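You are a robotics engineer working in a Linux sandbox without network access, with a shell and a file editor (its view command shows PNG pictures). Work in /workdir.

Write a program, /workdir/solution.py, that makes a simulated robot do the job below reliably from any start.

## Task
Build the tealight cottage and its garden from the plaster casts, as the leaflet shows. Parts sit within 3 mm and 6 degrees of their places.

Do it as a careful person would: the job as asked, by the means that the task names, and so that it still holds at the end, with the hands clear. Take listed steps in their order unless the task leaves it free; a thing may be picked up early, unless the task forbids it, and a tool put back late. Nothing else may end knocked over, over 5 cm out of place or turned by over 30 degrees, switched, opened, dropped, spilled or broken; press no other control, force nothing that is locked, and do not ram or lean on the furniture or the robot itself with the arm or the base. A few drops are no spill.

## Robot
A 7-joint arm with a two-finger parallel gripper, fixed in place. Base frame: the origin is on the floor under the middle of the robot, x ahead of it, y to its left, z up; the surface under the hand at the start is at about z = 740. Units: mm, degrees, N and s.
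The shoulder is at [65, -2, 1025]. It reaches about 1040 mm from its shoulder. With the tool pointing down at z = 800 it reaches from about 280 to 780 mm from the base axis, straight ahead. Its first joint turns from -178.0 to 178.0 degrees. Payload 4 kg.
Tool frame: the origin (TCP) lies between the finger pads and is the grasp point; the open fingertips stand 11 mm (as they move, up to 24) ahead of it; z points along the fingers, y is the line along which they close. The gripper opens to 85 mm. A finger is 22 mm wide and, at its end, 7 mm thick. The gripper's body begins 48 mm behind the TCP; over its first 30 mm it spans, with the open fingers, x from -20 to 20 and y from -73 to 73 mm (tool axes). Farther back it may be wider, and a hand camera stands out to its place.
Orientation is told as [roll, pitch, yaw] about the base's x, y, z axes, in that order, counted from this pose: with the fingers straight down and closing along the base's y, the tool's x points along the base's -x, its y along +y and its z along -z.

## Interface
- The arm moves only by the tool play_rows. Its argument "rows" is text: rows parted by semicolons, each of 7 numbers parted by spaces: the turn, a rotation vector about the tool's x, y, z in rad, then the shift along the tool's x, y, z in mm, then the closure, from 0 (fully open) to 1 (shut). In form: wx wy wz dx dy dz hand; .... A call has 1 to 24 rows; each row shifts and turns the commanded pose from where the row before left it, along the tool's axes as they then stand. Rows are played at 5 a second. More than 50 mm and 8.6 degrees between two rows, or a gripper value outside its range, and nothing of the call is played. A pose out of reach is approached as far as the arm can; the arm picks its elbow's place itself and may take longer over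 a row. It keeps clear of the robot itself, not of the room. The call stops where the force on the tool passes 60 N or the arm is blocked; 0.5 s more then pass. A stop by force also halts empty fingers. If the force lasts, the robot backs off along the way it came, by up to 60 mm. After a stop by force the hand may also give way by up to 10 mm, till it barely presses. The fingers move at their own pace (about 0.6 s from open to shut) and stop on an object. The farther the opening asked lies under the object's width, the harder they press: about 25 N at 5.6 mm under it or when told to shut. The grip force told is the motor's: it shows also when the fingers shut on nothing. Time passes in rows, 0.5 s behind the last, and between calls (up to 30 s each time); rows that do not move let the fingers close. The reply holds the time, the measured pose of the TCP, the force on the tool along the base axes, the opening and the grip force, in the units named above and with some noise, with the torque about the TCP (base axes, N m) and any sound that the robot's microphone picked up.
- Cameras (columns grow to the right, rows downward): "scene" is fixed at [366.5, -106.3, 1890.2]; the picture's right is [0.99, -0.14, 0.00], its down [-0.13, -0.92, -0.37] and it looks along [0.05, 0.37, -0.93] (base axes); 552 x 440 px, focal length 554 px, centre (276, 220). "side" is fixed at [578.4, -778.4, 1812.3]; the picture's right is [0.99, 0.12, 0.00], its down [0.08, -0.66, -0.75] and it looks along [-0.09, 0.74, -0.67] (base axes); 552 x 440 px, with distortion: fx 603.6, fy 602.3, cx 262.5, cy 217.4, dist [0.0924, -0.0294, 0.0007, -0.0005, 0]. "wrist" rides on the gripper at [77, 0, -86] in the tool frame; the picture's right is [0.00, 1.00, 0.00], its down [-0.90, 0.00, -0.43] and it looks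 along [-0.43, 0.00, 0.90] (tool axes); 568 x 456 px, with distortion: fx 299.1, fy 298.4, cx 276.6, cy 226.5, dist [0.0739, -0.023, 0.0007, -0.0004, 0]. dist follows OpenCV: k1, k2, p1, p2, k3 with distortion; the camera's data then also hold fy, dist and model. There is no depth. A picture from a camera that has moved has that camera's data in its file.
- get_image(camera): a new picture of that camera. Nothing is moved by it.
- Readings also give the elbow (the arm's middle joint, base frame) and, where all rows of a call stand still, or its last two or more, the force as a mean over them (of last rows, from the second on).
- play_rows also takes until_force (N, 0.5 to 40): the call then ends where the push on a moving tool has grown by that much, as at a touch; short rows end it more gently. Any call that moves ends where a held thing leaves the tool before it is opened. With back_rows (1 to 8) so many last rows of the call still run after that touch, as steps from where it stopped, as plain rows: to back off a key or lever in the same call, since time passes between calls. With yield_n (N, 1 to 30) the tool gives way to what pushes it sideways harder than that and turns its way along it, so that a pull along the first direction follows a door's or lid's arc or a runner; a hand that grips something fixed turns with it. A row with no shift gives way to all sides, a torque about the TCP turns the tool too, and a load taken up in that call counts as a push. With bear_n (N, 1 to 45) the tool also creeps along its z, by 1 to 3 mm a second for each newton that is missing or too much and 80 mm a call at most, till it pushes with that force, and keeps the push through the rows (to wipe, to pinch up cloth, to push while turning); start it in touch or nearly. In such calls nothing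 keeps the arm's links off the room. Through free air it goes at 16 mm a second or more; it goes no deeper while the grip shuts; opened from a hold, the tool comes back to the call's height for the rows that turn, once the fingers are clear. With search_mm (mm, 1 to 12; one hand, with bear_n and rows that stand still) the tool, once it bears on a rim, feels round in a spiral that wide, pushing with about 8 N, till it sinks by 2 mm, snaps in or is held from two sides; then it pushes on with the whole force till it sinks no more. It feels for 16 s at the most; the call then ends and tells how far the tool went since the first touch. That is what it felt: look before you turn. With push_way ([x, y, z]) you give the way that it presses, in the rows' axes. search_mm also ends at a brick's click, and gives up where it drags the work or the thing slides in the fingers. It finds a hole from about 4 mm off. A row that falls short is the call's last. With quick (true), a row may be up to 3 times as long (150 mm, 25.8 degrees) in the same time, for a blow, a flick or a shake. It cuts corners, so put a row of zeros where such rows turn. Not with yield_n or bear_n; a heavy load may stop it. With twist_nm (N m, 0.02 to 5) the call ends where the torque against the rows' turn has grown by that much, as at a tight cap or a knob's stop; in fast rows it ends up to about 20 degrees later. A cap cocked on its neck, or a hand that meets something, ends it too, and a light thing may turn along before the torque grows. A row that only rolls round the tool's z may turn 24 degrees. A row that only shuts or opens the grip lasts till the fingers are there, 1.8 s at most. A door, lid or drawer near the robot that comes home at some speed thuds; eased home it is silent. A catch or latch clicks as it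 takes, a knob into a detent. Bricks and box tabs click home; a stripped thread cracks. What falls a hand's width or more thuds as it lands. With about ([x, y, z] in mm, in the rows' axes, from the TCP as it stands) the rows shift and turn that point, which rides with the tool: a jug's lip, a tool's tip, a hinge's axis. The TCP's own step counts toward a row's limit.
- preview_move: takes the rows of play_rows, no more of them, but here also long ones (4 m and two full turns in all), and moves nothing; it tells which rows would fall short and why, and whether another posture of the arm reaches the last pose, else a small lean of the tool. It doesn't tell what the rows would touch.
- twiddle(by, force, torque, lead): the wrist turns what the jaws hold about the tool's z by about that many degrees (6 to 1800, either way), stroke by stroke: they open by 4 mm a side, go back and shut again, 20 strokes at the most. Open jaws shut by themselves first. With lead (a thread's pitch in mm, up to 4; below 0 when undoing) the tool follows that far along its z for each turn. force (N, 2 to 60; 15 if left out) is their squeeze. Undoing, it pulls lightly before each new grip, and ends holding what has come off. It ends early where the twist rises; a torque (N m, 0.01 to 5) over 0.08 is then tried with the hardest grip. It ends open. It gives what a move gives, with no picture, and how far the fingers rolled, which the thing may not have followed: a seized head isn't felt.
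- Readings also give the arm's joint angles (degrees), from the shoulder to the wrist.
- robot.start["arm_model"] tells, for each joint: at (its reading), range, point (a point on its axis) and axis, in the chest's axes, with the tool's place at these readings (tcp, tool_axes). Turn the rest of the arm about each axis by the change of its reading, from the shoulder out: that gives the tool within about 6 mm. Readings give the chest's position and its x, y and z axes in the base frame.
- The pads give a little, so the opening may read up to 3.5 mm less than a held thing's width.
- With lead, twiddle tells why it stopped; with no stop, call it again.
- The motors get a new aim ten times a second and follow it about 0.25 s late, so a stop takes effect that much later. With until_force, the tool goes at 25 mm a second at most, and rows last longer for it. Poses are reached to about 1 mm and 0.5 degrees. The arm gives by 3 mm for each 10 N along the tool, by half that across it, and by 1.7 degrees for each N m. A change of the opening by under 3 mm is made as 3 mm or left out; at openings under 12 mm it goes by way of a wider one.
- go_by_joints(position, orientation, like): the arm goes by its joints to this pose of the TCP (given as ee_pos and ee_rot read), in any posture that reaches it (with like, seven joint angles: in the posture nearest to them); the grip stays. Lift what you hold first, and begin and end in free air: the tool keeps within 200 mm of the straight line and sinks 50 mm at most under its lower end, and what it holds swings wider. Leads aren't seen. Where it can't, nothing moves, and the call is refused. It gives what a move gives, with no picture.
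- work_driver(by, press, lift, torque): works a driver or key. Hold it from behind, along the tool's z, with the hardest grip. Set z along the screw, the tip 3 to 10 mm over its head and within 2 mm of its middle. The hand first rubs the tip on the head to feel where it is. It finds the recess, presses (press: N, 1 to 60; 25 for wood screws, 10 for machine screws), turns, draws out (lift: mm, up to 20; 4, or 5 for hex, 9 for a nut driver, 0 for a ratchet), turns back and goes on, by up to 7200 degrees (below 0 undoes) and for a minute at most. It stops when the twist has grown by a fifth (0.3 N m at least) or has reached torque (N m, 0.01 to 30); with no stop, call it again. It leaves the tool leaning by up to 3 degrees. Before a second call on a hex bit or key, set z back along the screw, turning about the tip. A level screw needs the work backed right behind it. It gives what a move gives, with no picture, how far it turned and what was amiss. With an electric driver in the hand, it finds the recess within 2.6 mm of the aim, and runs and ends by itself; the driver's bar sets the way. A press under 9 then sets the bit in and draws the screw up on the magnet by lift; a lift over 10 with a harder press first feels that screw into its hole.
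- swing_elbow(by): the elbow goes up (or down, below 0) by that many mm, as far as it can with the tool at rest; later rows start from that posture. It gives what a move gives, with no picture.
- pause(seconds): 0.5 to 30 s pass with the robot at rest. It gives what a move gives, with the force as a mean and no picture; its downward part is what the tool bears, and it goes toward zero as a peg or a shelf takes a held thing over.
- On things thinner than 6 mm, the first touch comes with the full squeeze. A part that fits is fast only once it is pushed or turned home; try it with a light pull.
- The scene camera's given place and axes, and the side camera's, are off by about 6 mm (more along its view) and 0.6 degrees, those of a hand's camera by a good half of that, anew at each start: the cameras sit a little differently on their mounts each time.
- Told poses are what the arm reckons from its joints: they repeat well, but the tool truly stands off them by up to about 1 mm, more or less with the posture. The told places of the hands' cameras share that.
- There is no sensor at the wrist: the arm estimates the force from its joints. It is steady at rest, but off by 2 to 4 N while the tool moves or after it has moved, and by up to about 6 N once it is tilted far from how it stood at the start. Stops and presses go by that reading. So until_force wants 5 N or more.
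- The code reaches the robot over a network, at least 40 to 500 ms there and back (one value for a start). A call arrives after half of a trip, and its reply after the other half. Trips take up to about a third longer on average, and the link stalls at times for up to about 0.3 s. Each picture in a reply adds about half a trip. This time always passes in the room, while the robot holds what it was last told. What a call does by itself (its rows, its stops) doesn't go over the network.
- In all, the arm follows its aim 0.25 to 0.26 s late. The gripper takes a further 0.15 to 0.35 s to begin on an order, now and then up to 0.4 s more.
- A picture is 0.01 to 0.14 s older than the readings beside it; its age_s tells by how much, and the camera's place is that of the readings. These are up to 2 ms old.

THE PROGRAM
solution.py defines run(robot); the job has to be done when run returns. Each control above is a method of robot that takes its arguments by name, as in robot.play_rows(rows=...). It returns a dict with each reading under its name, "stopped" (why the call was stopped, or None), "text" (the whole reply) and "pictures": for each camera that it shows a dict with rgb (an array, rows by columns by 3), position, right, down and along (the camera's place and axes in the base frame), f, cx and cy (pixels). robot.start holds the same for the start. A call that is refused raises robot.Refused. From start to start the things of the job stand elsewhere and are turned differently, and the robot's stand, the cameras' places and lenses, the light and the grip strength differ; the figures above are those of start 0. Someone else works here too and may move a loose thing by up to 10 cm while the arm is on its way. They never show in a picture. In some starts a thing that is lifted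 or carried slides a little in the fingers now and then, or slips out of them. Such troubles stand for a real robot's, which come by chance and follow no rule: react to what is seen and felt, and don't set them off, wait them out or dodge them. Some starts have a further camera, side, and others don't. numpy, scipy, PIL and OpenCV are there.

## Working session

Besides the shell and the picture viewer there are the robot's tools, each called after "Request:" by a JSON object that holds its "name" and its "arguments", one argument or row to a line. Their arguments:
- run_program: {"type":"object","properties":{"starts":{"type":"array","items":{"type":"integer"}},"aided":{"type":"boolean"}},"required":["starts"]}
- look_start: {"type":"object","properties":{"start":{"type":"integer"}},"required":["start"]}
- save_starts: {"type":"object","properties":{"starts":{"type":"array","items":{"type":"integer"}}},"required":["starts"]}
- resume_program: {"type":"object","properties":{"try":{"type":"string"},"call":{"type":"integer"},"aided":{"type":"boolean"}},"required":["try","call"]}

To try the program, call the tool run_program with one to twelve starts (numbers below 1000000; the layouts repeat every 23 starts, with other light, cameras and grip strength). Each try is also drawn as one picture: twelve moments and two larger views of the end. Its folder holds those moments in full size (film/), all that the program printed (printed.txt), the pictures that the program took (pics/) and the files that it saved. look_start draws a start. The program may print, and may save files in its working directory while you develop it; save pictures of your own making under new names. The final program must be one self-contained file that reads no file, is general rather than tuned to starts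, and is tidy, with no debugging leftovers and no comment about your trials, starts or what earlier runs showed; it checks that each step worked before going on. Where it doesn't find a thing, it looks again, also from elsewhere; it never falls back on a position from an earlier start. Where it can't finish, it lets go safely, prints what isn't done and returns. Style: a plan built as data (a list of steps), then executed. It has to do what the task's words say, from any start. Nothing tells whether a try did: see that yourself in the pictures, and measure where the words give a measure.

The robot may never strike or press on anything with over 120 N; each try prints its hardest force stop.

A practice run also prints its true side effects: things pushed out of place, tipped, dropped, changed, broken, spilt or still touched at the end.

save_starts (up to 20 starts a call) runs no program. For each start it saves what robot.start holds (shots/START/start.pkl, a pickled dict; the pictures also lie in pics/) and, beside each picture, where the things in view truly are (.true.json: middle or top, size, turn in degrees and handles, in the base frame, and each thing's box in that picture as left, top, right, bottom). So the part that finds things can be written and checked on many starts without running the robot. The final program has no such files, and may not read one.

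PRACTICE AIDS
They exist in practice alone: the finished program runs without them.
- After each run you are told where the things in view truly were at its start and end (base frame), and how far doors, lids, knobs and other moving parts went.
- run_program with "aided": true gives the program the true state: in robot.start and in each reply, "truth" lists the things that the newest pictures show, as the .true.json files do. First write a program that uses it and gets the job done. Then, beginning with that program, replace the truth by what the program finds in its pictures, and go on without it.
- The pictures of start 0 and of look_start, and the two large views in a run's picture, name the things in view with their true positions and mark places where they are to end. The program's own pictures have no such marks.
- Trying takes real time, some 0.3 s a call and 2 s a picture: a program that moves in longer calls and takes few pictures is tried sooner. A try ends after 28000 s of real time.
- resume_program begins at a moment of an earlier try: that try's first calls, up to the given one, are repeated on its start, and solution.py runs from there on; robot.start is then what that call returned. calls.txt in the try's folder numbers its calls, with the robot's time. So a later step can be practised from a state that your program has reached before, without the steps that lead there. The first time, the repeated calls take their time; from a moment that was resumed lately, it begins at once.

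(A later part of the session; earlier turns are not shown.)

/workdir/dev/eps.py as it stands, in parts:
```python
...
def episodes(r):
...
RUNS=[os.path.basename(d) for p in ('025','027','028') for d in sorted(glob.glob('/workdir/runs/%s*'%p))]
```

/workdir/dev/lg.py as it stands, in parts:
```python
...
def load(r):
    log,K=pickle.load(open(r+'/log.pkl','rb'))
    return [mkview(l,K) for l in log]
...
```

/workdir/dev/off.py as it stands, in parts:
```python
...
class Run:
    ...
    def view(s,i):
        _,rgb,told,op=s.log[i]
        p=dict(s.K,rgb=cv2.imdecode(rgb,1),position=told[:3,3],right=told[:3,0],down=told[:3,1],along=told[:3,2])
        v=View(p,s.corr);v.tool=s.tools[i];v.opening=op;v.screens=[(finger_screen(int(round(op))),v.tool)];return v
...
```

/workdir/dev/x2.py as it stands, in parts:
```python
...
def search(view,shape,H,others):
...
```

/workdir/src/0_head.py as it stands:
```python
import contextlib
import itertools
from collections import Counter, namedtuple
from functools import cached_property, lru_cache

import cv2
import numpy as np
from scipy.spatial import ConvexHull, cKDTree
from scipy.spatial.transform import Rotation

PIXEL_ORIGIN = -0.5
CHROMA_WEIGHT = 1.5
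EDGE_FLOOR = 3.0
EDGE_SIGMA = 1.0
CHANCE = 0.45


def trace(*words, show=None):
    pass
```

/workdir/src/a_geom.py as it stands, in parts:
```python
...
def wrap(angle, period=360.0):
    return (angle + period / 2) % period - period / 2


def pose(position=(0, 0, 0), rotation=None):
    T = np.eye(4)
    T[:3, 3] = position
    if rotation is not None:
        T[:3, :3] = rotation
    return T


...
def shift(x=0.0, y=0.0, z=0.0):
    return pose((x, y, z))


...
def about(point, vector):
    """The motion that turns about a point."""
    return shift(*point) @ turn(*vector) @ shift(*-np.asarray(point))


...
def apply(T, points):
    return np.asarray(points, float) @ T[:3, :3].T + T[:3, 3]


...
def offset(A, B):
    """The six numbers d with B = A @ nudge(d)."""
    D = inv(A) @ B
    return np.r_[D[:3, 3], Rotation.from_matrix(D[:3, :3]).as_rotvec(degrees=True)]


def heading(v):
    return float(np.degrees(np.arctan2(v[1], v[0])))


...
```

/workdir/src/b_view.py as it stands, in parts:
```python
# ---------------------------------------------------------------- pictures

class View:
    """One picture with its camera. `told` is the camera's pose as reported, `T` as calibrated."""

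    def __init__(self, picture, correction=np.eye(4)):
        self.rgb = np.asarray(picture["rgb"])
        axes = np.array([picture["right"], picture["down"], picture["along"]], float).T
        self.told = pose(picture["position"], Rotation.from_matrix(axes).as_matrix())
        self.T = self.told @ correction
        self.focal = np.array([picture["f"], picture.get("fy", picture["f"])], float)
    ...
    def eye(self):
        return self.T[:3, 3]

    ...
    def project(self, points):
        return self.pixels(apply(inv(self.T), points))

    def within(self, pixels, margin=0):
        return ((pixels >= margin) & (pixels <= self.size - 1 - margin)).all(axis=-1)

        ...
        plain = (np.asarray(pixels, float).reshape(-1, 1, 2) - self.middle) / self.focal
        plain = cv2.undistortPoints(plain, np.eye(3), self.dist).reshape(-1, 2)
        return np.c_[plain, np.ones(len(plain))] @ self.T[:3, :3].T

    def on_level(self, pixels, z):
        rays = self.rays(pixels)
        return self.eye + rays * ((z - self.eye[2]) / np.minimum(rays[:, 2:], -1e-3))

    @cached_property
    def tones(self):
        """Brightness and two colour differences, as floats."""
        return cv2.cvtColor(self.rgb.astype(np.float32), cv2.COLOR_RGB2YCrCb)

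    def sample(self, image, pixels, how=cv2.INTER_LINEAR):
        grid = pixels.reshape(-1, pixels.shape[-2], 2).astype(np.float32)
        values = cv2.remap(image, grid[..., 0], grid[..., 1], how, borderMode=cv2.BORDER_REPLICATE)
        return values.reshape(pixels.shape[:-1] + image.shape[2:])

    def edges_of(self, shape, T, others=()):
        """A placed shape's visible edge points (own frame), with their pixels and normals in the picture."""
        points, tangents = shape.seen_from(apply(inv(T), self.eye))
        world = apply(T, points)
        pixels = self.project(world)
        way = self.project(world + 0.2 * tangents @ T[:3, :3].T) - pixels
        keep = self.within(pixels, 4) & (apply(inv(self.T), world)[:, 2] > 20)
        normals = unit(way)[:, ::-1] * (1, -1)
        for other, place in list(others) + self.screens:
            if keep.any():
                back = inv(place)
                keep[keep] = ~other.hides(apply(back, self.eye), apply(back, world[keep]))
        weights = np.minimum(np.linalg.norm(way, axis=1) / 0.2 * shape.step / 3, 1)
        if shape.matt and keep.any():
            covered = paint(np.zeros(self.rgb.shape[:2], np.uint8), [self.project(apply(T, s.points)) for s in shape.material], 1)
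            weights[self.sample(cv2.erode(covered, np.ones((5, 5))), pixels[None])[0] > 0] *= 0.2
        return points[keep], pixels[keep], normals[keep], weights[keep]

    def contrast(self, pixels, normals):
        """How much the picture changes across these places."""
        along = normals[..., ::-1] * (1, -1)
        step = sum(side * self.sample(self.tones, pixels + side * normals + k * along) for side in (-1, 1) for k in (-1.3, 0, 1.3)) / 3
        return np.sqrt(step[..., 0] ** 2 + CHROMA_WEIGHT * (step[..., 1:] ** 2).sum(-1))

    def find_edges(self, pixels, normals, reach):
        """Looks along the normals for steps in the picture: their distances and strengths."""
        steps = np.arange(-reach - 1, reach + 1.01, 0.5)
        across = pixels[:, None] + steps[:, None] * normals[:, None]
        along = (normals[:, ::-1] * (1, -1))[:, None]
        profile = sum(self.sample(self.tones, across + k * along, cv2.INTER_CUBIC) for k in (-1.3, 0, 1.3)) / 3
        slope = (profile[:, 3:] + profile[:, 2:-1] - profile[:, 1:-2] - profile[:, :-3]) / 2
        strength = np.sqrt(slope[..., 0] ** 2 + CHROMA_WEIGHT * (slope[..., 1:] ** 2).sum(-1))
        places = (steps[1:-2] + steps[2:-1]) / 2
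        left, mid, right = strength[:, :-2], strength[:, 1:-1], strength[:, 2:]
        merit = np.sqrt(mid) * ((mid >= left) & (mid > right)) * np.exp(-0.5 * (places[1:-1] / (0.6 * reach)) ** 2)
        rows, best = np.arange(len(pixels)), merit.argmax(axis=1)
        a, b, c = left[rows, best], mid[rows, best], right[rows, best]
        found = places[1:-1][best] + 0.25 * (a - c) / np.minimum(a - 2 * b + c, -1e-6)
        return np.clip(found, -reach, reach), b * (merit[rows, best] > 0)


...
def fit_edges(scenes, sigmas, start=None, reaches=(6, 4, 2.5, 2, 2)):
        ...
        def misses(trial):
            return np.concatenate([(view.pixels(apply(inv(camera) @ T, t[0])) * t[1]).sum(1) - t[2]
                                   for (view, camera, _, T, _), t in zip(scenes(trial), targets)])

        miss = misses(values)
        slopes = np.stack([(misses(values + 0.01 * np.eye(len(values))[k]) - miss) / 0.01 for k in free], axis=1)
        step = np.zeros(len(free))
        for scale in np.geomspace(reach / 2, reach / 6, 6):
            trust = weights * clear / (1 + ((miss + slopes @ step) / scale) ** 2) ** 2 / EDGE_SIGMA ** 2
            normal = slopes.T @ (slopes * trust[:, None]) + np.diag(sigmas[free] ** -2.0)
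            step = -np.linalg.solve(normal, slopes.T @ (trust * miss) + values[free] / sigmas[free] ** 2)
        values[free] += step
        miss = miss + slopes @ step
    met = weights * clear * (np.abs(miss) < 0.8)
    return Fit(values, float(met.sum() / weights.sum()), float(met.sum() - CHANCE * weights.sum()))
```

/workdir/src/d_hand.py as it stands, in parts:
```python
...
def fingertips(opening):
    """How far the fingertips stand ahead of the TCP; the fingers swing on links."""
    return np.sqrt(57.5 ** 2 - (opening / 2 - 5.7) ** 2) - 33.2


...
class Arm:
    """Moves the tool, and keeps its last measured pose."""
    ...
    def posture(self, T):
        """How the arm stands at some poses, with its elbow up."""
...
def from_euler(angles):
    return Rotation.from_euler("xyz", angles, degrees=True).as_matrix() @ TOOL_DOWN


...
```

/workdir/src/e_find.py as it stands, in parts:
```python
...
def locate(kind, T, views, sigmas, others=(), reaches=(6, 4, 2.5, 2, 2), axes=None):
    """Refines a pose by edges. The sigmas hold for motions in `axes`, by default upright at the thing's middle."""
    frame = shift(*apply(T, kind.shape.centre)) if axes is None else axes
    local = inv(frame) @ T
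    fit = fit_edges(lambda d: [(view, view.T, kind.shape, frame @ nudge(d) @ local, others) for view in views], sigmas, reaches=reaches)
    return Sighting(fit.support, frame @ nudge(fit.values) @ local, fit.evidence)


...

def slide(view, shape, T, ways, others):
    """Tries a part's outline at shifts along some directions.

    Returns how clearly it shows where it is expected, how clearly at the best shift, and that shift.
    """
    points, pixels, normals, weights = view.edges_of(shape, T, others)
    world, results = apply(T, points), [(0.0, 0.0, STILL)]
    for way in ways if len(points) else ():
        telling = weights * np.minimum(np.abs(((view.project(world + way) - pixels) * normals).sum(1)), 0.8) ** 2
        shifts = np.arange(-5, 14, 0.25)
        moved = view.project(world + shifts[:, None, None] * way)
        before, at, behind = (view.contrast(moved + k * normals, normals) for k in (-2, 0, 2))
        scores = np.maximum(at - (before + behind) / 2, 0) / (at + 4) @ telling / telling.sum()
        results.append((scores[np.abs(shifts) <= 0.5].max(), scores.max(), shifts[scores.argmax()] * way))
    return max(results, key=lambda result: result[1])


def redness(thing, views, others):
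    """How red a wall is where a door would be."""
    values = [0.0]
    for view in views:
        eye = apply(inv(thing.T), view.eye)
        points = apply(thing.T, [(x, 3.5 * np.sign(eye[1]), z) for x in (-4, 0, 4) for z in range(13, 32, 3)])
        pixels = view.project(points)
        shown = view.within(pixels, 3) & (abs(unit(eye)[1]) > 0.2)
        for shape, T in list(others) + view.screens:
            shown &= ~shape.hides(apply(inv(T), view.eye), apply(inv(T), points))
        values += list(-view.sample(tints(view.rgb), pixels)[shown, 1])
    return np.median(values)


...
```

View /workdir/view/a.png

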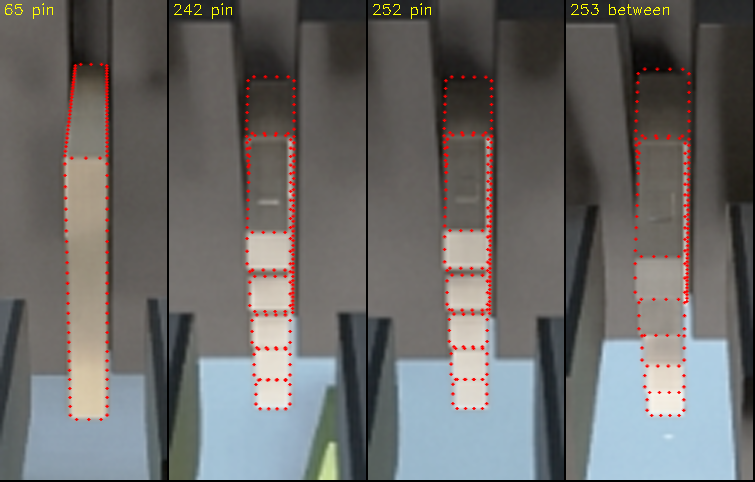

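```bash
cd /workdir && cat > dev/x5.py <<'E'
exec(open('/workdir/dev/eps.py').read())
start=pickle.load(open('/workdir/shots/0/start.pkl','rb'));arm=Arm(type('R',(),dict(start=start)))
print(np.array(start['arm_model']['range']))
for r in RUNS:
    f='/workdir/runs/%s/calls.pkl'%r
    if not os.path.exists(f): continue
    c=pickle.load(open(f,'rb'));rows=[];short=0
    for i,(n,k,x) in enumerate(c):
        if 'joint angles' not in x: continue
        short+='out of reach' in x.get('text','')
        if n!='get_image' and i+1<len(c) and c[i+1][0]!='get_image': continue
        T=pose(x['ee_pos'],from_euler(x['ee_rot']));w=T[:3,3]-arm.wrist*T[:3,2]-arm.shoulder;j=x['joint angles']
        rows.append([wrap(j[0]-heading(w)),j[1],j[2],j[5],np.hypot(*w[:2]),arm.posture(T).elbow-x['elbow'][2]])
    rows=np.array(rows);print(r,rows.min(0).round(),rows.max(0).round(),short)
print(arm.wrist,arm.upper,arm.fore)
E
python3 dev/x5.py; grep -h "out of reach" -r runs/02[78]*/calls.txt | head -3; python3 - <<'E'
import pickle,glob,re
for f in sorted(glob.glob('/workdir/runs/02[78]*/calls.pkl')):
    for i,(n,k,x) in enumerate(pickle.load(open(f,'rb'))):
        m=re.search('out of reach.*',x.get('text',''))
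        if m and 'start25' not in f and 'start23' not in f: print(f[14:25],i+1,[round(a) for a in x['joint angles']],m[0][46:170])
E
```

```text
[[-175.  175.]
 [-126.  126.]
 [-175.  175.]
 [   2.  145.]
 [-175.  175.]
 [-117.  117.]
 [-175.  175.]]
025_start1 [-53. -14. -39.  31. 214.  -0.] [ 23.  70.  32.  94. 697.  15.] 1
025_start10 [-61. -24. -60.  24. 154.  -1.] [ 42.  76.  44. 108. 720.  11.] 0
025_start11 [-48. -13. -36.  26. 215.  -1.] [ 24.  74.  36. 107. 708.  21.] 1
025_start3 [-36. -12. -36.  24. 216.  -1.] [ 29.  78.  36.  89. 724.  14.] 1
025_start5 [-48. -14. -37.  25. 216.  -0.] [ 13.  79.  26.  95. 721.   8.] 0
025_start7 [-45. -14. -44.  32. 214.  -1.] [ 41.  80.  32. 111. 722.   8.] 0
025_start8 [-28. -22. -28.  41. 156.  -1.] [ 45.  67.  36.  79. 692.  12.] 0
025_start9 [-20. -15. -23.  22. 213.  -1.] [ 41.  73.  35.  92. 706.   9.] 0
027_start10 [-38. -12. -37.  26. 215.  -1.] [ 35.  76.  45. 108. 719.   9.] 0
027_start12 [-31. -12. -27.  22. 216.  -1.] [ 34.  68.  43.  86. 687.   8.] 0
027_start13 [-21. -12. -24.  26. 214.  -1.] [ 25.  74.  35.  99. 715.   9.] 0
027_start14 [-15. -14. -24.  31. 215.  -0.] [ 40.  72.  31. 103. 705.   8.] 0
027_start15 [-36. -13. -36.  30. 216.  -1.] [ 31.  77.  32.  97. 719.   9.] 0
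027_start16 [-17. -13. -23.  28. 215.  -0.] [ 29.  68.  37. 115. 696.   9.] 0
027_start17 [-57. -12. -57.  20. 215.  -1.] [ 29.  72.  37.  87. 702.   8.] 0
027_start8 [-20. -15. -25.  28. 216.  -0.] [ 46.  79.  35. 108. 725.   8.] 0
028_start18 [-15. -13. -23.  30. 215.  -0.] [ 33.  71.  27. 114. 704.   8.] 0
028_start19 [-56. -14. -42.  29. 216.  -1.] [ 27.  72.  36.  91. 708.  15.] 1
028_start20 [-33. -23. -31.  23. 154.  -1.] [ 39.  75.  44.  94. 715.   8.] 0
028_start21 [-45. -22. -34.  39. 154.  -1.] [ 37.  70.  36.  77. 704.   8.] 0
028_start22 [-46. -23. -38.  32. 154.  -1.] [ 45.  70.  54.  86. 702.  13.] 1
028_start23 [-19. -15. -43.  29. 217.  -1.] [ 44.  66.  44. 118. 615.  47.] 6
028_start25 [-152.  -65. -141.   32.  156.   -1.] [ 47.  77.  39. 116. 721. 237.] 8
028_start27 [-38. -21. -37.  22. 156.  -1.] [ 35.  78.  35. 111. 721.  15.] 1
028_start29 [-55. -23. -41.  26. 155.  -1.] [ 40.  73.  49. 107. 710.   9.] 0
309.5007269781446 420.705062959789 314.4731626069227
028_start19 19 [89, 33, -37, 73, 27, 56, -18] : row 1
028_start22 18 [91, 32, -35, 73, 25, 56, -17] : row 1
028_start27 18 [89, 33, -37, 73, 27, 56, -17] : row 1
```

```bash
cd /workdir && python3 - <<'E'
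import re
def sub(f,a,b,n=1):
    s=open(f).read();assert s.count(a)>=1,(f,a[:50]);open(f,'w').write(s.replace(a,b) if n==0 else s.replace(a,b,n))
f='src/b_view.py';s=open(f).read()
i,j=s.index('    def contrast('),s.index('    def find_edges(')
s=s[:i]+'''    @cached_property
    def ridges(self):
        """How clearly an edge runs through each pixel: a picture for each direction, one below the other."""
        tones = self.tones * np.float32([1, CHROMA_WEIGHT, CHROMA_WEIGHT]) ** 0.5
        dx, dy = (cv2.Sobel(tones, cv2.CV_32F, *order, scale=0.25) for order in ((1, 0), (0, 1)))
        xx, xy, yy = (cv2.GaussianBlur((a * b).sum(-1), (0, 0), 0.7) for a, b in ((dx, dx), (dx, dy), (dy, dy)))
        pictures = []
        for angle in np.arange(DIRECTIONS, dtype=np.float32) * np.pi / DIRECTIONS:
            c, s = np.cos(angle), np.sin(angle)
            power = np.maximum(xx * c * c + xy * 2 * c * s + yy * s * s, 0)
            step = np.sqrt(power)
            beside = sum(cv2.warpAffine(step, np.c_[np.eye(2), (k * c, k * s)], step.shape[::-1], borderMode=cv2.BORDER_REPLICATE)
                         for k in (-2, 2)) / 2
            pictures.append(np.maximum(step - beside, 0) / (step + 4) * (power / (xx + yy + 1e-3)) ** 2)
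        return np.vstack(pictures)

    @cached_property
    def wide_ridges(self):
        return cv2.dilate(self.ridges, np.ones((3, 3))) - 0.05

    def scan(self, shape, T, ways, steps, others, coarse=False):
        """Shifts a shape by some steps along some directions, and heeds the edges that this moves in the picture.

        Returns how much more clearly than by chance they show at each step, and their weight.
        """
        points, pixels, normals, weights = self.edges_of(shape, T, others)
        if not len(points):
            return np.zeros(len(steps)), 0.0
        world = apply(T, points)
        rates = np.linalg.norm([((self.project(world + way) - pixels) * normals).sum(1) for way in ways], axis=0)
        weights = weights * np.minimum(rates, 0.8) ** 2
        moved = self.project(world + (steps @ ways)[:, None])
        shown = self.within(moved, 2)
        moved[..., 1] += self.size[1] * (np.round(np.arctan2(*normals.T[::-1]) / np.pi * DIRECTIONS) % DIRECTIONS)
        return (self.sample(self.wide_ridges if coarse else self.ridges, moved) - STRAY_RIDGE) * shown @ weights, weights.sum()

'''+s[j:]
s=s.replace('''# ---------------------------------------------------------------- pictures

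''','''# ---------------------------------------------------------------- pictures

PIXEL_ORIGIN = -0.5
CHROMA_WEIGHT = 1.5
EDGE_FLOOR = 3.0
CHANCE, STRAY_RIDGE = 0.45, 0.12
DIRECTIONS = 12


''').replace(' / EDGE_SIGMA ** 2','')
open(f,'w').write(s)
sub('src/0_head.py','''
PIXEL_ORIGIN = -0.5
CHROMA_WEIGHT = 1.5
EDGE_FLOOR = 3.0
EDGE_SIGMA = 1.0
CHANCE = 0.45
''','')
f='src/e_find.py';s=open(f).read()
i,j=s.index('def slide('),s.index('def redness(')
s=s[:i]+'''def lengthwise(kind, T, views, others, reach):
    """A long part's sides match at any shift along them. This is the pose along it at which its ends show best."""
    way = T[:3, np.ptp(kind.shape.corners, axis=0).argmax()] * (1, 1, 0)
    steps = np.arange(-reach, reach, 0.25)[:, None]
    return shift(*way * steps[sum(view.scan(kind.shape, T, way[None], steps, others)[0] for view in views).argmax()]) @ T


def lattice(xs, zs):
    return np.array(list(itertools.product(xs, zs)), float)


def in_fingers(view, shape, hold, pivot, downs, others):
    """Searches the plane of the pads for a held part, which may have slid and may have swung about a pivot.

    It slides most easily downward; `downs` are the angles to the tool's z that this has had since the grasp.
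    Returns how clearly the part shows, and its motion in the tool's frame.
    """
    def rate(angle, steps, coarse=False):
        swung = view.tool @ about(pivot, (0, angle, 0))
        clarity = view.scan(shape, swung @ hold, swung[:3, :3].T[::2], steps, others, coarse)[0] / weight
        far, way = np.hypot(*steps.T), wrap(np.degrees(np.arctan2(*steps.T)), 180)
        aside = far * np.sin(np.radians(np.abs(way - np.clip(way, min(downs), max(downs)))))
        doubt = 0.035 * (far + abs(angle) > 0.6) + 0.002 * far + 0.012 * aside + 0.01 * (angle != 0) + 0.004 * abs(angle)
        return clarity - doubt, clarity

    def best_near(angle, step):
        steps = step + lattice(*[np.arange(-1, 1.1, 0.25)] * 2)
        return max((merit.max(), clarity[merit.argmax()], a, *steps[merit.argmax()])
                   for a in angle + np.arange(-1, 1.1, 0.5) for merit, clarity in [rate(a, steps)])

    weight = max(view.scan(shape, view.tool @ hold, view.tool[:3, :3].T[::2], np.zeros((1, 2)), others)[1], 3)
    found = [best_near(0, 0)]
    if found[0][0] < 0.25:
        angles, steps = np.arange(-36, 37, 1.5), lattice(range(-8, 9), range(-8, 25))
        merits = np.array([rate(angle, steps, coarse=True)[0] for angle in angles])
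        for _ in range(6):
            i, k = np.unravel_index(merits.argmax(), merits.shape)
            merits[np.ix_(np.abs(angles - angles[i]) < 2, np.linalg.norm(steps - steps[k], axis=1) < 1.5)] = -1
            found.append(best_near(angles[i], steps[k]))
    _, clarity, angle, x, z = max(found)
    return clarity, about(pivot, (0, angle, 0)) @ shift(x, 0, z) if np.hypot(x, z) + abs(angle) > 0.6 else np.eye(4)


'''+s[j:]
open(f,'w').write(s)
E
cat > dev/x6.py <<'E'
exec(open('/workdir/dev/eps.py').read())
from collections import defaultdict
stat=defaultdict(list);t0=time.time();cnt=0
for r in RUNS[int(sys.argv[1])::2]:
    R,E=episodes(r)
    for e in E:
        H=e['T0'];msg=[];flag=False;kind=e['kind']
        for k,(n,vi) in enumerate(zip(e['holds'],e['views'])):
            if k>2 and k not in e['press'] and not e['slid']: continue
            v=R.view(vi);c=np.array([0,0,fingertips(v.opening)-8]);cnt+=1
            downs=[0]+[np.degrees(np.arctan2(-T[2,0],-T[2,2])) for T in (e['taken'],v.tool)]
            cl,D=in_fingers(v,kind.shape,H,c,downs,[])
            d=offset(shift(*c),D@shift(*c));H=D@H
            s=locate(kind,v.tool@H,[v],[.3,.3,.2,.3,.2,.3],[],(4,2.5,2,2),v.tool@shift(*c)).support
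            stat[kind.name].append((cl,s))
            if abs(d).max()>0 or cl<0.1: flag=True;msg.append('#%d%s %.2f/%.2f (%.1f %.1f %.1f)'%(n,'p'*(k in e['press'])+'L'*(k==0),cl,s,d[0],d[2],d[4]))
        if flag or e['slid']: print(r[1:].replace('start',''),kind.name,'old',len(e['slid']),'np',len(e['press']),e['trouble'][:12],' '.join(msg[:5]))
for k,v in stat.items(): print(k,len(v),*np.percentile(v,[0,2,10,50],axis=0).T)
print((time.time()-t0)/cnt)
E
(python3 dev/x6.py 0 > /tmp/o0 &  python3 dev/x6.py 1 > /tmp/o1; wait; cat /tmp/o0 /tmp/o1 | wc; cat /tmp/o0 | cut -c1-190)
```

```text
    187    2437   12081
25_1 post old 1 np 1  #10 0.20/0.85 (-0.5 2.0 0.0) #11 0.21/0.82 (0.0 0.5 2.0)
25_1 side wall old 1 np 1  #70 0.25/0.92 (-0.8 4.2 0.0)
25_1 door wall old 1 np 1  #92 0.21/0.92 (0.2 4.5 0.0)
25_1 gable old 1 np 1  #102 0.21/0.81 (0.5 6.5 0.0)
25_1 fence old 1 np 1  #200L 0.16/0.82 (-0.5 -0.8 0.0) #202 0.09/0.81 (0.0 0.0 0.0)
25_11 tealight old 0 np 1  #8 0.10/0.72 (0.0 0.0 0.0)
25_11 side wall old 0 np 1  #66 0.32/0.97 (1.0 -0.8 0.5)
25_11 gable old 1 np 1  #107L 0.13/0.67 (0.0 -1.0 0.0)
25_5 post old 0 np 1  #22 0.19/0.75 (-0.5 1.0 1.5)
25_5 post old 0 np 1  #39L 0.03/0.64 (0.0 0.0 0.0)
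25_5 side wall old 0 np 1  #66 0.09/0.93 (0.0 0.0 0.0)
25_5 fence old 0 np 1  #239 0.07/0.79 (0.0 0.0 0.0)
25_5 fence old 0 np 1  #246 0.05/0.66 (0.0 0.0 0.0)
25_8 tealight old 1 np 1  #3 0.15/0.76 (0.0 3.0 0.0)
25_8 post old 1 np 1  #10 0.22/0.75 (-0.5 2.2 0.0)
25_8 post old 1 np 1  #22 0.21/0.76 (-0.3 -0.2 2.0)
25_8 post old 0 np 1  #39 0.09/0.62 (0.0 0.0 0.0)
25_8 side wall old 2 np 4 it does not  #98 0.34/0.96 (0.0 -1.0 -0.5) #104 0.34/0.92 (1.9 -2.3 2.0) #107 0.32/0.90 (-0.5 0.7 -0.5) #143 0.30/0.90 (0.5 -0.8 0.5) #152p 0.32/0.90 (0.7 -0.8 0.5)
25_8 side wall old 0 np 4 it does not  #165 0.32/0.88 (2.0 -2.0 1.0) #168p 0.32/0.84 (0.5 -0.5 0.5) #222p 0.33/0.99 (-2.8 3.2 -1.0)
25_8 side wall old 1 np 4 it does not  #274p 0.32/0.99 (0.2 4.5 0.0)
27_10 tealight old 0 np 1  #12 0.09/0.69 (0.0 0.0 0.0)
27_10 post old 1 np 1  #20 0.12/0.73 (-0.9 4.0 1.0)
27_10 side wall old 0 np 1  #90 0.21/0.86 (0.5 0.0 -0.5) #93 0.13/0.83 (-0.0 -0.5 2.0)
27_10 door wall old 1 np 1  #112 0.29/0.95 (0.0 7.0 0.0)
27_10 gable old 1 np 1  #125 0.19/0.76 (0.0 3.5 0.0)
27_10 fence old 0 np 1  #255 0.10/0.77 (0.0 0.0 0.0)
27_10 fence old 0 np 1  #261 0.09/0.77 (0.0 0.0 0.0)
27_10 fir old 2 np 1  #276L 0.29/0.83 (-0.5 1.5 0.0) #278 0.16/0.57 (0.3 2.0 2.0)
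27_13 post old 0 np 1  #12 0.19/0.77 (0.0 0.5 1.0)
27_13 post old 0 np 1  #30 0.15/0.80 (-1.0 1.3 1.5)
27_13 gable old 1 np 1  
27_13 slab old 1 np 1  #185L 0.32/0.89 (-0.2 -1.0 0.0)
27_13 fence old 0 np 1  #233 0.10/0.77 (0.0 0.0 0.0)
27_13 fence old 0 np 1  #241 0.09/0.74 (0.0 0.0 0.0)
27_15 tealight old 0 np 1  #10L 0.09/0.64 (0.0 0.0 0.0)
27_15 post old 0 np 1  #32 0.10/0.73 (0.0 0.0 0.0)
27_15 window wall old 0 np 1  #55 0.28/0.89 (0.5 -0.2 -0.5)
27_15 fence old 0 np 1  #250 0.08/0.71 (0.0 0.0 0.0)
27_15 fence old 0 np 1  #258 0.06/0.69 (0.0 0.0 0.0)
27_17 tealight old 1 np 1  #7 0.10/0.49 (0.0 0.0 0.0)
27_17 post old 0 np 1  #24 0.13/0.65 (-0.2 0.5 2.0)
27_17 side wall old 0 np 1  #64 0.25/0.86 (1.7 -2.3 1.5)
27_17 side wall old 2 np 1  #73L 0.29/0.95 (-0.6 11.0 -0.5) #74 0.26/0.94 (0.0 3.5 0.5) #77 0.32/0.93 (1.2 -2.0 1.5)
27_17 ridge old 1 np 1  #150 0.26/0.92 (0.0 2.0 0.0)
27_17 slab old 2 np 1  #172 0.18/0.81 (0.2 1.5 -3.0)
27_17 slab old 1 np 1 the chimney  #194 0.18/0.88 (-0.5 3.5 0.0)
27_17 fence old 0 np 1  #245 0.09/0.64 (0.0 0.0 0.0) #246 0.10/0.72 (0.0 0.0 0.0)
27_17 fence old 0 np 1  #256 0.09/0.72 (0.0 0.0 0.0)
27_17 fir old 0 np 1  #271 0.06/0.52 (0.0 0.0 0.0)
28_18 post old 0 np 1  #16 0.23/0.79 (0.0 0.0 1.0)
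28_18 post old 0 np 1  #22L 0.25/0.74 (-0.5 -0.5 0.5)
28_18 side wall old 0 np 1  #61L 0.46/1.00 (-0.5 0.3 0.5) #62 0.32/0.95 (0.2 0.0 -1.0) #65 0.30/0.95 (1.7 -1.5 1.5)
28_18 side wall old 0 np 1  #81 0.33/0.94 (0.7 -0.8 1.0)
28_18 ridge old 1 np 1  #135L 0.31/0.88 (0.2 -1.8 0.0)
28_18 slab old 0 np 1  #161L 0.46/0.85 (0.0 0.5 0.5)
28_18 fir old 0 np 1  #250 0.05/0.62 (0.0 0.0 0.0)
28_20 post old 0 np 1  #11 0.21/0.73 (-0.5 1.3 2.0)
28_20 post old 2 np 4 it does not  #18L 0.14/0.84 (-0.9 15.2 -1.5)
28_20 post old 0 np 1  #47 0.09/0.67 (0.0 0.0 0.0)
28_20 post old 1 np 1  #62 0.20/0.85 (-1.2 3.0 0.0) #63 0.20/0.88 (0.5 -0.3 1.0)
28_20 gable old 1 np 0 the part is  #132L 0.19/0.84 (-4.0 22.2 0.0)
28_20 ridge old 1 np 1  #169 0.24/0.85 (0.0 1.5 0.0) #172 0.28/0.88 (-0.0 -0.5 0.5)
28_20 slab old 0 np 1 the slab is  #194L 0.43/0.88 (-0.3 -0.2 0.5)
28_22 tealight old 0 np 1  #4 0.07/0.71 (0.0 0.0 0.0)
28_22 post old 0 np 1  #23 0.09/0.61 (0.0 0.0 0.0)
28_22 post old 0 np 0 the part is  #33L 0.07/0.54 (-1.4 14.4 -7.5)
28_22 post old 1 np 1  #40L 0.06/0.58 (0.0 0.0 0.0) #42 0.08/0.64 (0.0 0.0 0.0) #43 0.08/0.57 (0.0 0.0 0.0)
28_22 post old 0 np 1  #49 0.15/0.77 (-0.5 1.0 1.5)
28_22 side wall old 2 np 3 the part is  #69L 0.30/0.71 (2.8 0.5 0.5) #70 0.20/0.92 (0.2 0.0 -1.0) #100p 0.22/0.90 (-0.0 -0.5 3.0) #115p 0.29/0.96 (-3.9 -2.0 32.5)
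28_22 side wall old 0 np 1 no grasp sui #131L 0.35/0.83 (-0.7 0.5 0.5)
28_25 tealight old 0 np 1  #2L 0.06/0.73 (0.0 0.0 0.0)
28_25 post old 0 np 1  #40 0.20/0.78 (-0.5 1.0 1.5)
28_25 side wall old 1 np 1  #58 0.38/0.98 (0.0 -1.0 0.0) #61 0.31/0.72 (3.0 -5.8 0.0)
28_25 side wall old 0 np 1  #71 0.31/0.91 (2.0 -3.0 0.5)
28_25 fence old 0 np 1  #216L 0.04/0.74 (0.0 0.0 0.0) #217 0.09/0.68 (0.0 0.0 0.0) #218 0.09/0.75 (0.0 0.0 0.0)
28_25 fence old 0 np 1  #225L 0.09/0.61 (0.0 0.0 0.0) #226 0.07/0.73 (0.0 0.0 0.0) #227 0.07/0.67 (0.0 0.0 0.0)
28_25 fir old 1 np 4 the arm stop 
28_29 tealight old 0 np 1  #10L 0.07/0.61 (0.0 0.0 0.0) #12 0.09/0.75 (0.0 0.0 0.0)
28_29 post old 0 np 1  #22 0.25/0.81 (-0.7 1.3 1.5)
28_29 post old 0 np 1  #29 0.17/0.71 (0.0 0.5 2.0)
28_29 post old 1 np 2  #37 0.17/0.82 (-1.0 2.5 1.0)
28_29 post old 0 np 1  #51 0.24/0.82 (0.0 0.2 1.0)
28_29 side wall old 0 np 1  #90 0.21/0.89 (-1.0 0.5 0.5)
28_29 gable old 0 np 0 the part is  #133L 0.14/0.69 (-4.0 0.5 0.0)
28_29 ridge old 1 np 1  #182 0.29/0.88 (0.0 1.8 0.0)
28_29 slab old 1 np 1  #205 0.15/0.76 (2.3 5.1 -2.0)
tealight 43 [0.06 0.07 0.09 0.12] [0.49 0.49 0.58 0.7 ]
post 204 [0.03 0.08 0.11 0.16] [0.54 0.59 0.66 0.75]
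window wall 39 [0.15 0.16 0.21 0.3 ] [0.72 0.72 0.81 0.89]
side wall 152 [0.09 0.13 0.18 0.27] [0.71 0.79 0.83 0.91]
door wall 34 [0.16 0.18 0.21 0.3 ] [0.82 0.83 0.84 0.9 ]
gable 82 [0.11 0.12 0.14 0.19] [0.54 0.55 0.67 0.77]
ridge 49 [0.2  0.2  0.22 0.25] [0.73 0.74 0.79 0.87]
slab 84 [0.14 0.15 0.17 0.23] [0.7  0.74 0.78 0.86]
chimney pot 66 [0.11 0.12 0.14 0.18] [0.54 0.61 0.67 0.76]
fence 69 [0.04 0.05 0.08 0.13] [0.53 0.62 0.69 0.78]
fir 89 [0.05 0.09 0.14 0.19] [0.42 0.5  0.59 0.66]
0.5267244806404826
```

```bash
cd /workdir && python3 - <<'E'
f='src/e_find.py';s=open(f).read()
i,j=s.index('def in_fingers('),s.index('def redness(')
s=s[:i]+'''def slips(view, shape, hold, pivot, downs, others):
    """Searches the plane of the pads for a held part, which may have slid and may have swung about a pivot.

    It slides most easily downward; `downs` are the angles to the tool's z that this has had since the grasp.
    Yields three motions in the tool's frame, with their merits: none, the best such slide, and the best of all.
    """
    def merits(angle, steps, coarse):
        swung = view.tool @ about(pivot, (0, angle, 0))
        clarity = view.scan(shape, swung @ hold, swung[:3, :3].T[::2], steps, others, coarse)[0] / weight
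        far, way = np.hypot(*steps.T), wrap(np.degrees(np.arctan2(*steps.T)), 180)
        aside = far * np.sin(np.radians(np.abs(way - np.clip(way, min(downs), max(downs)))))
        return clarity - 0.002 * far - 0.012 * aside - 0.004 * abs(angle)

    def best(angles, steps):
        table = np.array([merits(angle, steps, False) for angle in angles])
        i, k = np.unravel_index(table.argmax(), table.shape)
        return merits(angles[i], steps[[k]], True)[0], about(pivot, (0, angles[i], 0)) @ shift(steps[k, 0], 0, steps[k, 1])

    weight = max(view.scan(shape, view.tool @ hold, view.tool[:3, :3].T[::2], np.zeros((1, 2)), others)[1], 3)
    yield best([0], np.zeros((1, 2)))
    ways = np.radians(np.linspace(min(downs), max(downs), int(np.ptp(downs) / 5) + 1))
    yield best([0], np.array([(far * np.sin(way), far * np.cos(way)) for way in ways for far in np.arange(-6, 24, 0.25)]))
    angles, steps, found = np.arange(-36, 37, 1.5), lattice(range(-8, 9), range(-8, 25)), []
    table = np.array([merits(angle, steps, True) for angle in angles])
    for _ in range(5):
        i, k = np.unravel_index(table.argmax(), table.shape)
        table[np.ix_(np.abs(angles - angles[i]) < 2, np.linalg.norm(steps - steps[k], axis=1) < 1.5)] = -1
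        found.append(best(angles[i] + np.arange(-1, 1.1, 0.5), steps[k] + lattice(*[np.arange(-1, 1.1, 0.25)] * 2)))
    yield max(found, key=lambda slip: slip[0])


'''+s[j:]
open(f,'w').write(s)
E
cat > dev/x6.py <<'E'
exec(open('/workdir/dev/eps.py').read())
out=[]
for r in RUNS[int(sys.argv[1])::2]:
    R,E=episodes(r)
    for e in E:
        H=e['T0'];kind=e['kind'];rec=[]
        for k,(n,vi) in enumerate(zip(e['holds'],e['views'])):
            if k>2 and k not in e['press'] and k not in e['slid']: continue
            v=R.view(vi);c=np.array([0,0,fingertips(v.opening)-8])
            downs=[0]+[np.degrees(np.arctan2(-T[2,0],-T[2,2])) for T in (e['taken'],v.tool)]
            C=[(m,locate(kind,v.tool@D@H,[v],[.3,.3,.2,.3,.2,.3],[],(4,2.5,2,2),v.tool@shift(*c)).support,offset(shift(*c),D@shift(*c))[[0,2,4]],D) for m,D in slips(v,kind.shape,H,c,downs,[])]
            w=int(np.argmax([m+s-p for (m,s,d,D),p in zip(C,(0,.14,.27))]));H=C[w][3]@H
            rec.append((n,k,w,[x[:3] for x in C]))
        out.append((r,kind.name,e['slid'],e['press'],e['trouble'],rec))
pickle.dump(out,open('/tmp/h%s.pkl'%sys.argv[1],'wb'))
E
cat > dev/x7.py <<'E'
import pickle,numpy as np
O=pickle.load(open('/tmp/h0.pkl','rb'))+pickle.load(open('/tmp/h1.pkl','rb'));near=0;low=[]
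for r,kind,slid,press,tr,rec in O:
    msg=[]
    for n,k,w,C in rec:
        g=[m+s-C[0][0]-C[0][1] for m,s,d in C]
        if w or k in slid or g[2]>0.2: msg.append('#%d%s%s[%d] %.2f/%.2f +%.2f(%.1f) +%.2f(%.1f %.1f %.1f)'%(n,'p'*(k in press)+'L'*(k==0),'*'*(k in slid),w,C[w][0],C[w][1],g[1],C[1][2][1],g[2],*C[2][2]))
        low.append((round(C[w][0]+C[w][1],2),round(C[w][1],2),r[1:].replace('start',''),n,kind))
    if msg: print(r[1:].replace('start',''),kind[:6],'np',len(press),' '.join(msg[:4]))
print(sorted(low)[:14])
E
(python3 dev/x6.py 0 &  python3 dev/x6.py 1; wait; python3 dev/x7.py | cut -c1-260)
```

```text
25_1 post np 1 #10*[1] 0.24/0.84 +0.37(1.5) +0.37(-0.5 2.0 0.0)
25_1 side w np 1 #70*[1] 0.26/0.83 +0.17(3.2) +0.23(-0.5 3.8 0.0)
25_1 door w np 1 #92*[1] 0.25/0.91 +0.41(5.0) +0.41(-0.0 5.0 -0.5)
25_1 gable np 1 #102*[1] 0.26/0.78 +0.62(7.0) +0.65(0.5 6.5 0.0)
25_1 fence np 1 #200L*[0] 0.09/0.80 +0.08(-1.5) +0.14(-0.2 -1.0 -0.5) #202[1] 0.16/0.81 +0.16(-1.2) +0.18(-0.2 -1.3 -1.5)
25_11 gable np 1 #107L*[1] 0.18/0.67 +0.25(-1.0) +0.25(0.0 -1.0 0.0)
25_5 chimne np 1 #209L[1] 0.17/0.83 +0.16(0.2) +0.15(-0.8 1.0 0.0)
25_5 chimne np 1 #226[1] 0.17/0.78 +0.15(0.5) +0.17(-0.5 1.0 0.0)
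25_8 tealig np 1 #3*[1] 0.23/0.77 +0.55(3.0) +0.54(0.0 3.0 0.0)
25_8 post np 1 #10*[1] 0.27/0.77 +0.34(1.5) +0.35(-1.0 2.8 0.5)
25_8 post np 1 #19L[1] 0.26/0.72 +0.17(-1.0) +0.27(-0.7 0.0 0.5) #21*[0] 0.23/0.81 +0.00(0.0) +-0.01(-0.7 1.0 0.5)
25_8 side w np 4 #98*[1] 0.35/0.91 +0.16(-1.2) +0.22(0.0 -1.0 -0.5) #158p*[1] 0.30/0.99 +0.51(5.7) +0.50(-0.9 6.0 0.5)
25_8 side w np 4 #274p*[1] 0.33/0.99 +0.51(5.0) +0.51(-0.0 5.0 -0.5)
27_10 post np 1 #20*[1] 0.15/0.65 +0.37(2.5) +0.45(-0.2 3.0 0.5)
27_10 door w np 1 #112*[1] 0.30/0.95 +0.61(7.0) +0.60(-0.1 7.2 -0.5)
27_10 gable np 1 #125*[1] 0.23/0.76 +0.59(3.5) +0.59(0.0 3.5 0.0)
27_10 fir np 1 #276L*[1] 0.31/0.78 +0.36(1.0) +0.39(-0.3 1.0 -0.5) #277*[1] 0.18/0.53 +0.29(1.0) +0.40(0.2 0.0 -1.5)
27_13 gable np 1 #130L*[0] 0.23/0.83 +-0.00(0.0) +-0.00(0.0 0.0 0.0)
27_13 slab np 1 #185L*[1] 0.33/0.89 +0.25(-1.0) +0.25(-0.2 -1.0 0.0)
27_17 tealig np 1 #2L*[0] 0.16/0.51 +0.11(-1.0) +0.21(0.0 -1.0 -1.0) #3[1] 0.21/0.75 +0.19(-1.0) +0.19(0.0 -1.0 0.0)
27_17 side w np 1 #73L*[1] 0.30/0.91 +0.49(10.5) +0.52(-0.6 11.0 -0.5) #74*[1] 0.27/0.91 +0.46(4.0) +0.49(-0.2 4.0 0.0)
27_17 ridge np 1 #150*[1] 0.29/0.92 +0.41(2.0) +0.41(0.0 2.0 0.0)
27_17 slab np 1 #171L[1] 0.25/0.83 +0.15(0.8) +0.15(0.0 0.8 0.0) #172*[2] 0.21/0.81 +0.13(1.1) +0.33(0.2 0.8 -3.0) #175*[0] 0.19/0.86 +0.00(0.0) +0.00(0.0 0.0 0.0)
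27_17 slab np 1 #194*[1] 0.23/0.90 +0.92(3.7) +0.88(-0.4 3.0 1.0)
27_17 fence np 1 #255[0] 0.16/0.53 +0.02(-0.5) +0.24(-0.5 0.2 -1.5)
28_18 post np 1 #23[0] 0.10/0.73 +0.14(-1.0) +0.26(-0.5 -0.5 0.5) #24[1] 0.28/0.71 +0.15(-1.0) +0.25(-0.5 -0.2 1.0)
28_18 door w np 1 #90L[1] 0.41/0.99 +0.17(-1.0) +0.17(-0.2 -0.8 0.0)
28_18 ridge np 1 #135L*[1] 0.34/0.93 +0.39(-1.5) +0.34(0.2 -1.8 0.0)
28_18 slab np 1 #165[0] 0.35/0.86 +0.04(0.5) +0.22(0.5 -0.0 0.5)
28_20 post np 4 #18L*[1] 0.11/0.75 +0.63(14.8) +0.75(-0.9 15.2 -1.5) #40p*[1] 0.19/0.80 +0.14(0.7) +0.23(-0.8 1.7 -1.5)
28_20 post np 1 #62*[1] 0.23/0.84 +0.42(2.6) +0.28(-0.4 3.0 2.5)
28_20 gable np 0 #132L*[1] 0.18/0.84 +0.86(22.4) +0.86(-4.0 22.2 0.0)
28_20 ridge np 1 #169*[1] 0.30/0.85 +0.18(1.5) +0.18(0.0 1.5 0.0)
28_22 post np 0 #33L[2] 0.08/0.54 +0.33(15.0) +0.53(-1.4 14.4 -7.5)
28_22 post np 1 #42*[0] 0.08/0.64 +0.11(-1.2) +0.18(-0.0 -0.7 1.5)
28_22 side w np 3 #69L*[2] 0.29/0.69 +0.23(11.0) +0.61(2.5 1.0 0.5) #100p[2] 0.22/0.91 +0.01(-1.7) +0.36(0.2 -0.5 2.0) #115p*[2] 0.12/0.96 +0.10(6.5) +0.51(-4.0 -2.5 32.5)
28_25 post np 1 #40[0] 0.21/0.55 +0.00(0.0) +0.23(-0.5 1.0 1.5)
28_25 side w np 1 #57L*[1] 0.32/0.97 +0.21(-1.2) +0.21(0.0 -1.2 0.0)
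28_25 fence np 1 #225L[1] 0.16/0.75 +0.17(0.8) +0.17(-0.2 1.0 0.5)
28_25 fir np 4 #253L[1] 0.30/0.87 +0.19(-0.7) +0.18(0.0 -1.0 -0.5) #264p*[0] 0.25/0.78 +-0.01(-0.2) +0.00(-0.0 -0.2 0.5)
28_29 post np 2 #37*[1] 0.21/0.76 +0.24(1.2) +0.26(-0.2 1.5 0.5)
28_29 gable np 0 #133L[2] 0.13/0.70 +0.14(1.2) +0.50(-4.0 0.5 -0.5)
28_29 ridge np 1 #182*[1] 0.33/0.88 +0.27(1.7) +0.27(0.0 1.8 0.0)
28_29 slab np 1 #205*[2] 0.17/0.76 +0.45(4.8) +0.61(2.3 5.1 -2.0)
25_10 side w np 1 #58*[1] 0.31/0.95 +0.47(4.5) +0.47(0.2 4.3 -0.5)
25_10 chimne np 1 #222*[1] 0.19/0.80 +0.28(-1.5) +0.33(-0.2 -1.0 0.0)
25_3 post np 1 #37*[1] 0.17/0.83 +0.64(2.7) +0.52(-0.6 4.0 2.5)
25_3 gable np 1 #123L*[1] 0.20/0.74 +0.20(-1.2) +0.21(-0.2 -0.8 -0.5)
25_3 ridge np 1 #146L*[1] 0.24/0.86 +0.22(-1.5) +0.23(-0.2 -1.0 0.0)
25_3 slab np 1 #169[1] 0.27/0.81 +0.14(1.2) +0.10(-1.5 -1.2 10.5) #172*[0] 0.31/0.82 +0.01(0.2) +-0.06(-1.5 -2.8 10.5)
25_7 chimne np 1 #193[1] 0.10/0.70 +0.21(0.8) +0.21(0.0 0.8 0.0)
25_9 tealig np 1 #4[1] 0.18/0.75 +0.15(-1.2) +0.14(-0.2 -0.8 -0.5) #5*[0] 0.17/0.76 +0.00(0.0) +0.00(0.0 0.0 0.0)
25_9 post np 1 #21L*[0] 0.07/0.76 +0.11(-1.2) +0.16(-1.0 -0.2 0.0) #22[1] 0.15/0.71 +0.15(-1.2) +0.22(-1.0 0.0 0.5)
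25_9 gable np 1 #122*[1] 0.19/0.81 +0.64(3.7) +0.64(-0.2 4.0 0.0)
25_9 slab np 1 #165[0] 0.28/0.74 +0.12(0.5) +0.23(-0.2 0.5 0.5) #168[0] 0.31/0.67 +0.01(0.5) +0.25(0.3 0.5 0.5)
25_9 slab np 0 #187*[2] 0.19/0.87 +0.64(3.0) +0.81(-0.1 3.2 -1.0)
27_12 post np 1 #8L[1] 0.21/0.83 +0.14(0.8) +0.11(-0.8 1.5 0.0)
27_12 side w np 1 #74*[1] 0.23/0.92 +0.25(-1.2) +0.24(-0.2 -1.0 0.0)
27_12 fence np 1 #216L*[0] 0.13/0.80 +0.09(-1.2) +0.14(0.0 -1.2 -1.0)
27_14 door w np 1 #102*[1] 0.21/0.74 +0.29(3.5) +0.37(0.8 2.7 0.5)
27_14 gable np 1 #131*[1] 0.15/0.56 +0.57(6.2) +0.49(2.3 6.0 0.5)
27_14 ridge np 1 #141[1] 0.26/0.84 +0.18(1.0) +0.18(0.0 1.0 0.0)
27_14 chimne np 1 #203[0] 0.17/0.59 +0.00(0.0) +0.23(-0.8 1.0 0.0)
27_14 fence np 1 #240*[1] 0.05/0.72 +0.20(5.4) +0.32(-0.4 3.0 1.5)
27_16 fir np 1 #258[1] 0.21/0.76 +0.14(0.5) +0.12(-0.8 1.0 0.0)
27_8 post np 1 #23*[1] 0.23/0.83 +0.57(2.2) +0.56(-0.5 3.0 0.5)
27_8 side w np 1 #81*[1] 0.27/0.92 +0.38(5.0) +0.45(-0.6 5.7 -1.0)
27_8 fir np 1 #253L[1] 0.35/0.82 +0.20(-0.7) +0.20(0.0 -0.8 0.0)
28_19 ridge np 1 #145L*[2] 0.27/0.91 +0.23(-2.8) +0.57(-3.5 -0.7 0.5) #164p[2] 0.32/0.83 +0.57(-6.0) +0.84(-0.2 -6.5 -0.5)
28_21 window np 4 #49*[2] 0.15/0.83 +0.10(10.0) +0.32(0.5 4.0 -3.5) #58p*[2] 0.20/0.86 +0.20(3.8) +0.48(-0.0 0.5 -4.0) #67p*[2] 0.19/0.84 +0.06(2.2) +0.29(0.3 -1.0 -2.0) #70p*[2] 0.20/0.93 +-0.14(-5.7) +0.30(-0.0 0.5 -2.0)
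28_27 post np 1 #13L*[2] 0.26/0.80 +0.57(9.5) +0.79(0.7 9.0 1.5) #14*[1] 0.27/0.73 +0.45(2.0) +0.55(-0.8 3.0 0.0)
28_27 post np 1 #37L*[1] 0.23/0.59 +0.51(15.8) +0.58(-2.6 15.7 -0.5) #44p[1] 0.17/0.49 +0.15(-0.8) +0.21(0.2 -1.3 1.5)
28_27 side w np 1 #78*[1] 0.33/0.94 +0.36(3.5) +0.38(-0.3 4.0 -0.5)
28_27 gable np 1 #132*[1] 0.30/0.73 +0.75(6.5) +0.84(-0.4 7.0 0.5)
28_27 slab np 1 #171*[2] 0.36/0.87 +0.50(5.9) +0.80(-3.1 5.5 4.0)
28_27 slab np 0 #190*[2] 0.24/0.82 +0.65(3.5) +0.92(-0.3 4.0 2.5)
28_27 slab np 1 #193L*[1] 0.37/0.89 +0.19(-1.0) +0.19(-0.5 -0.8 0.0)
28_27 chimne np 1 #213*[1] 0.24/0.87 +0.71(-1.5) +0.71(-0.3 -1.2 0.5)
[(np.float64(0.51), 0.42, '25_3', 240, 'fir'), (np.float64(0.62), 0.54, '28_22', 33, 'post'), (np.float64(0.63), 0.52, '27_17', 271, 'fir'), (np.float64(0.63), 0.58, '28_22', 40, 'post'), (np.float64(0.65), 0.49, '27_14', 255, 'fir'), (np.float64(0.65), 0.53, 
```

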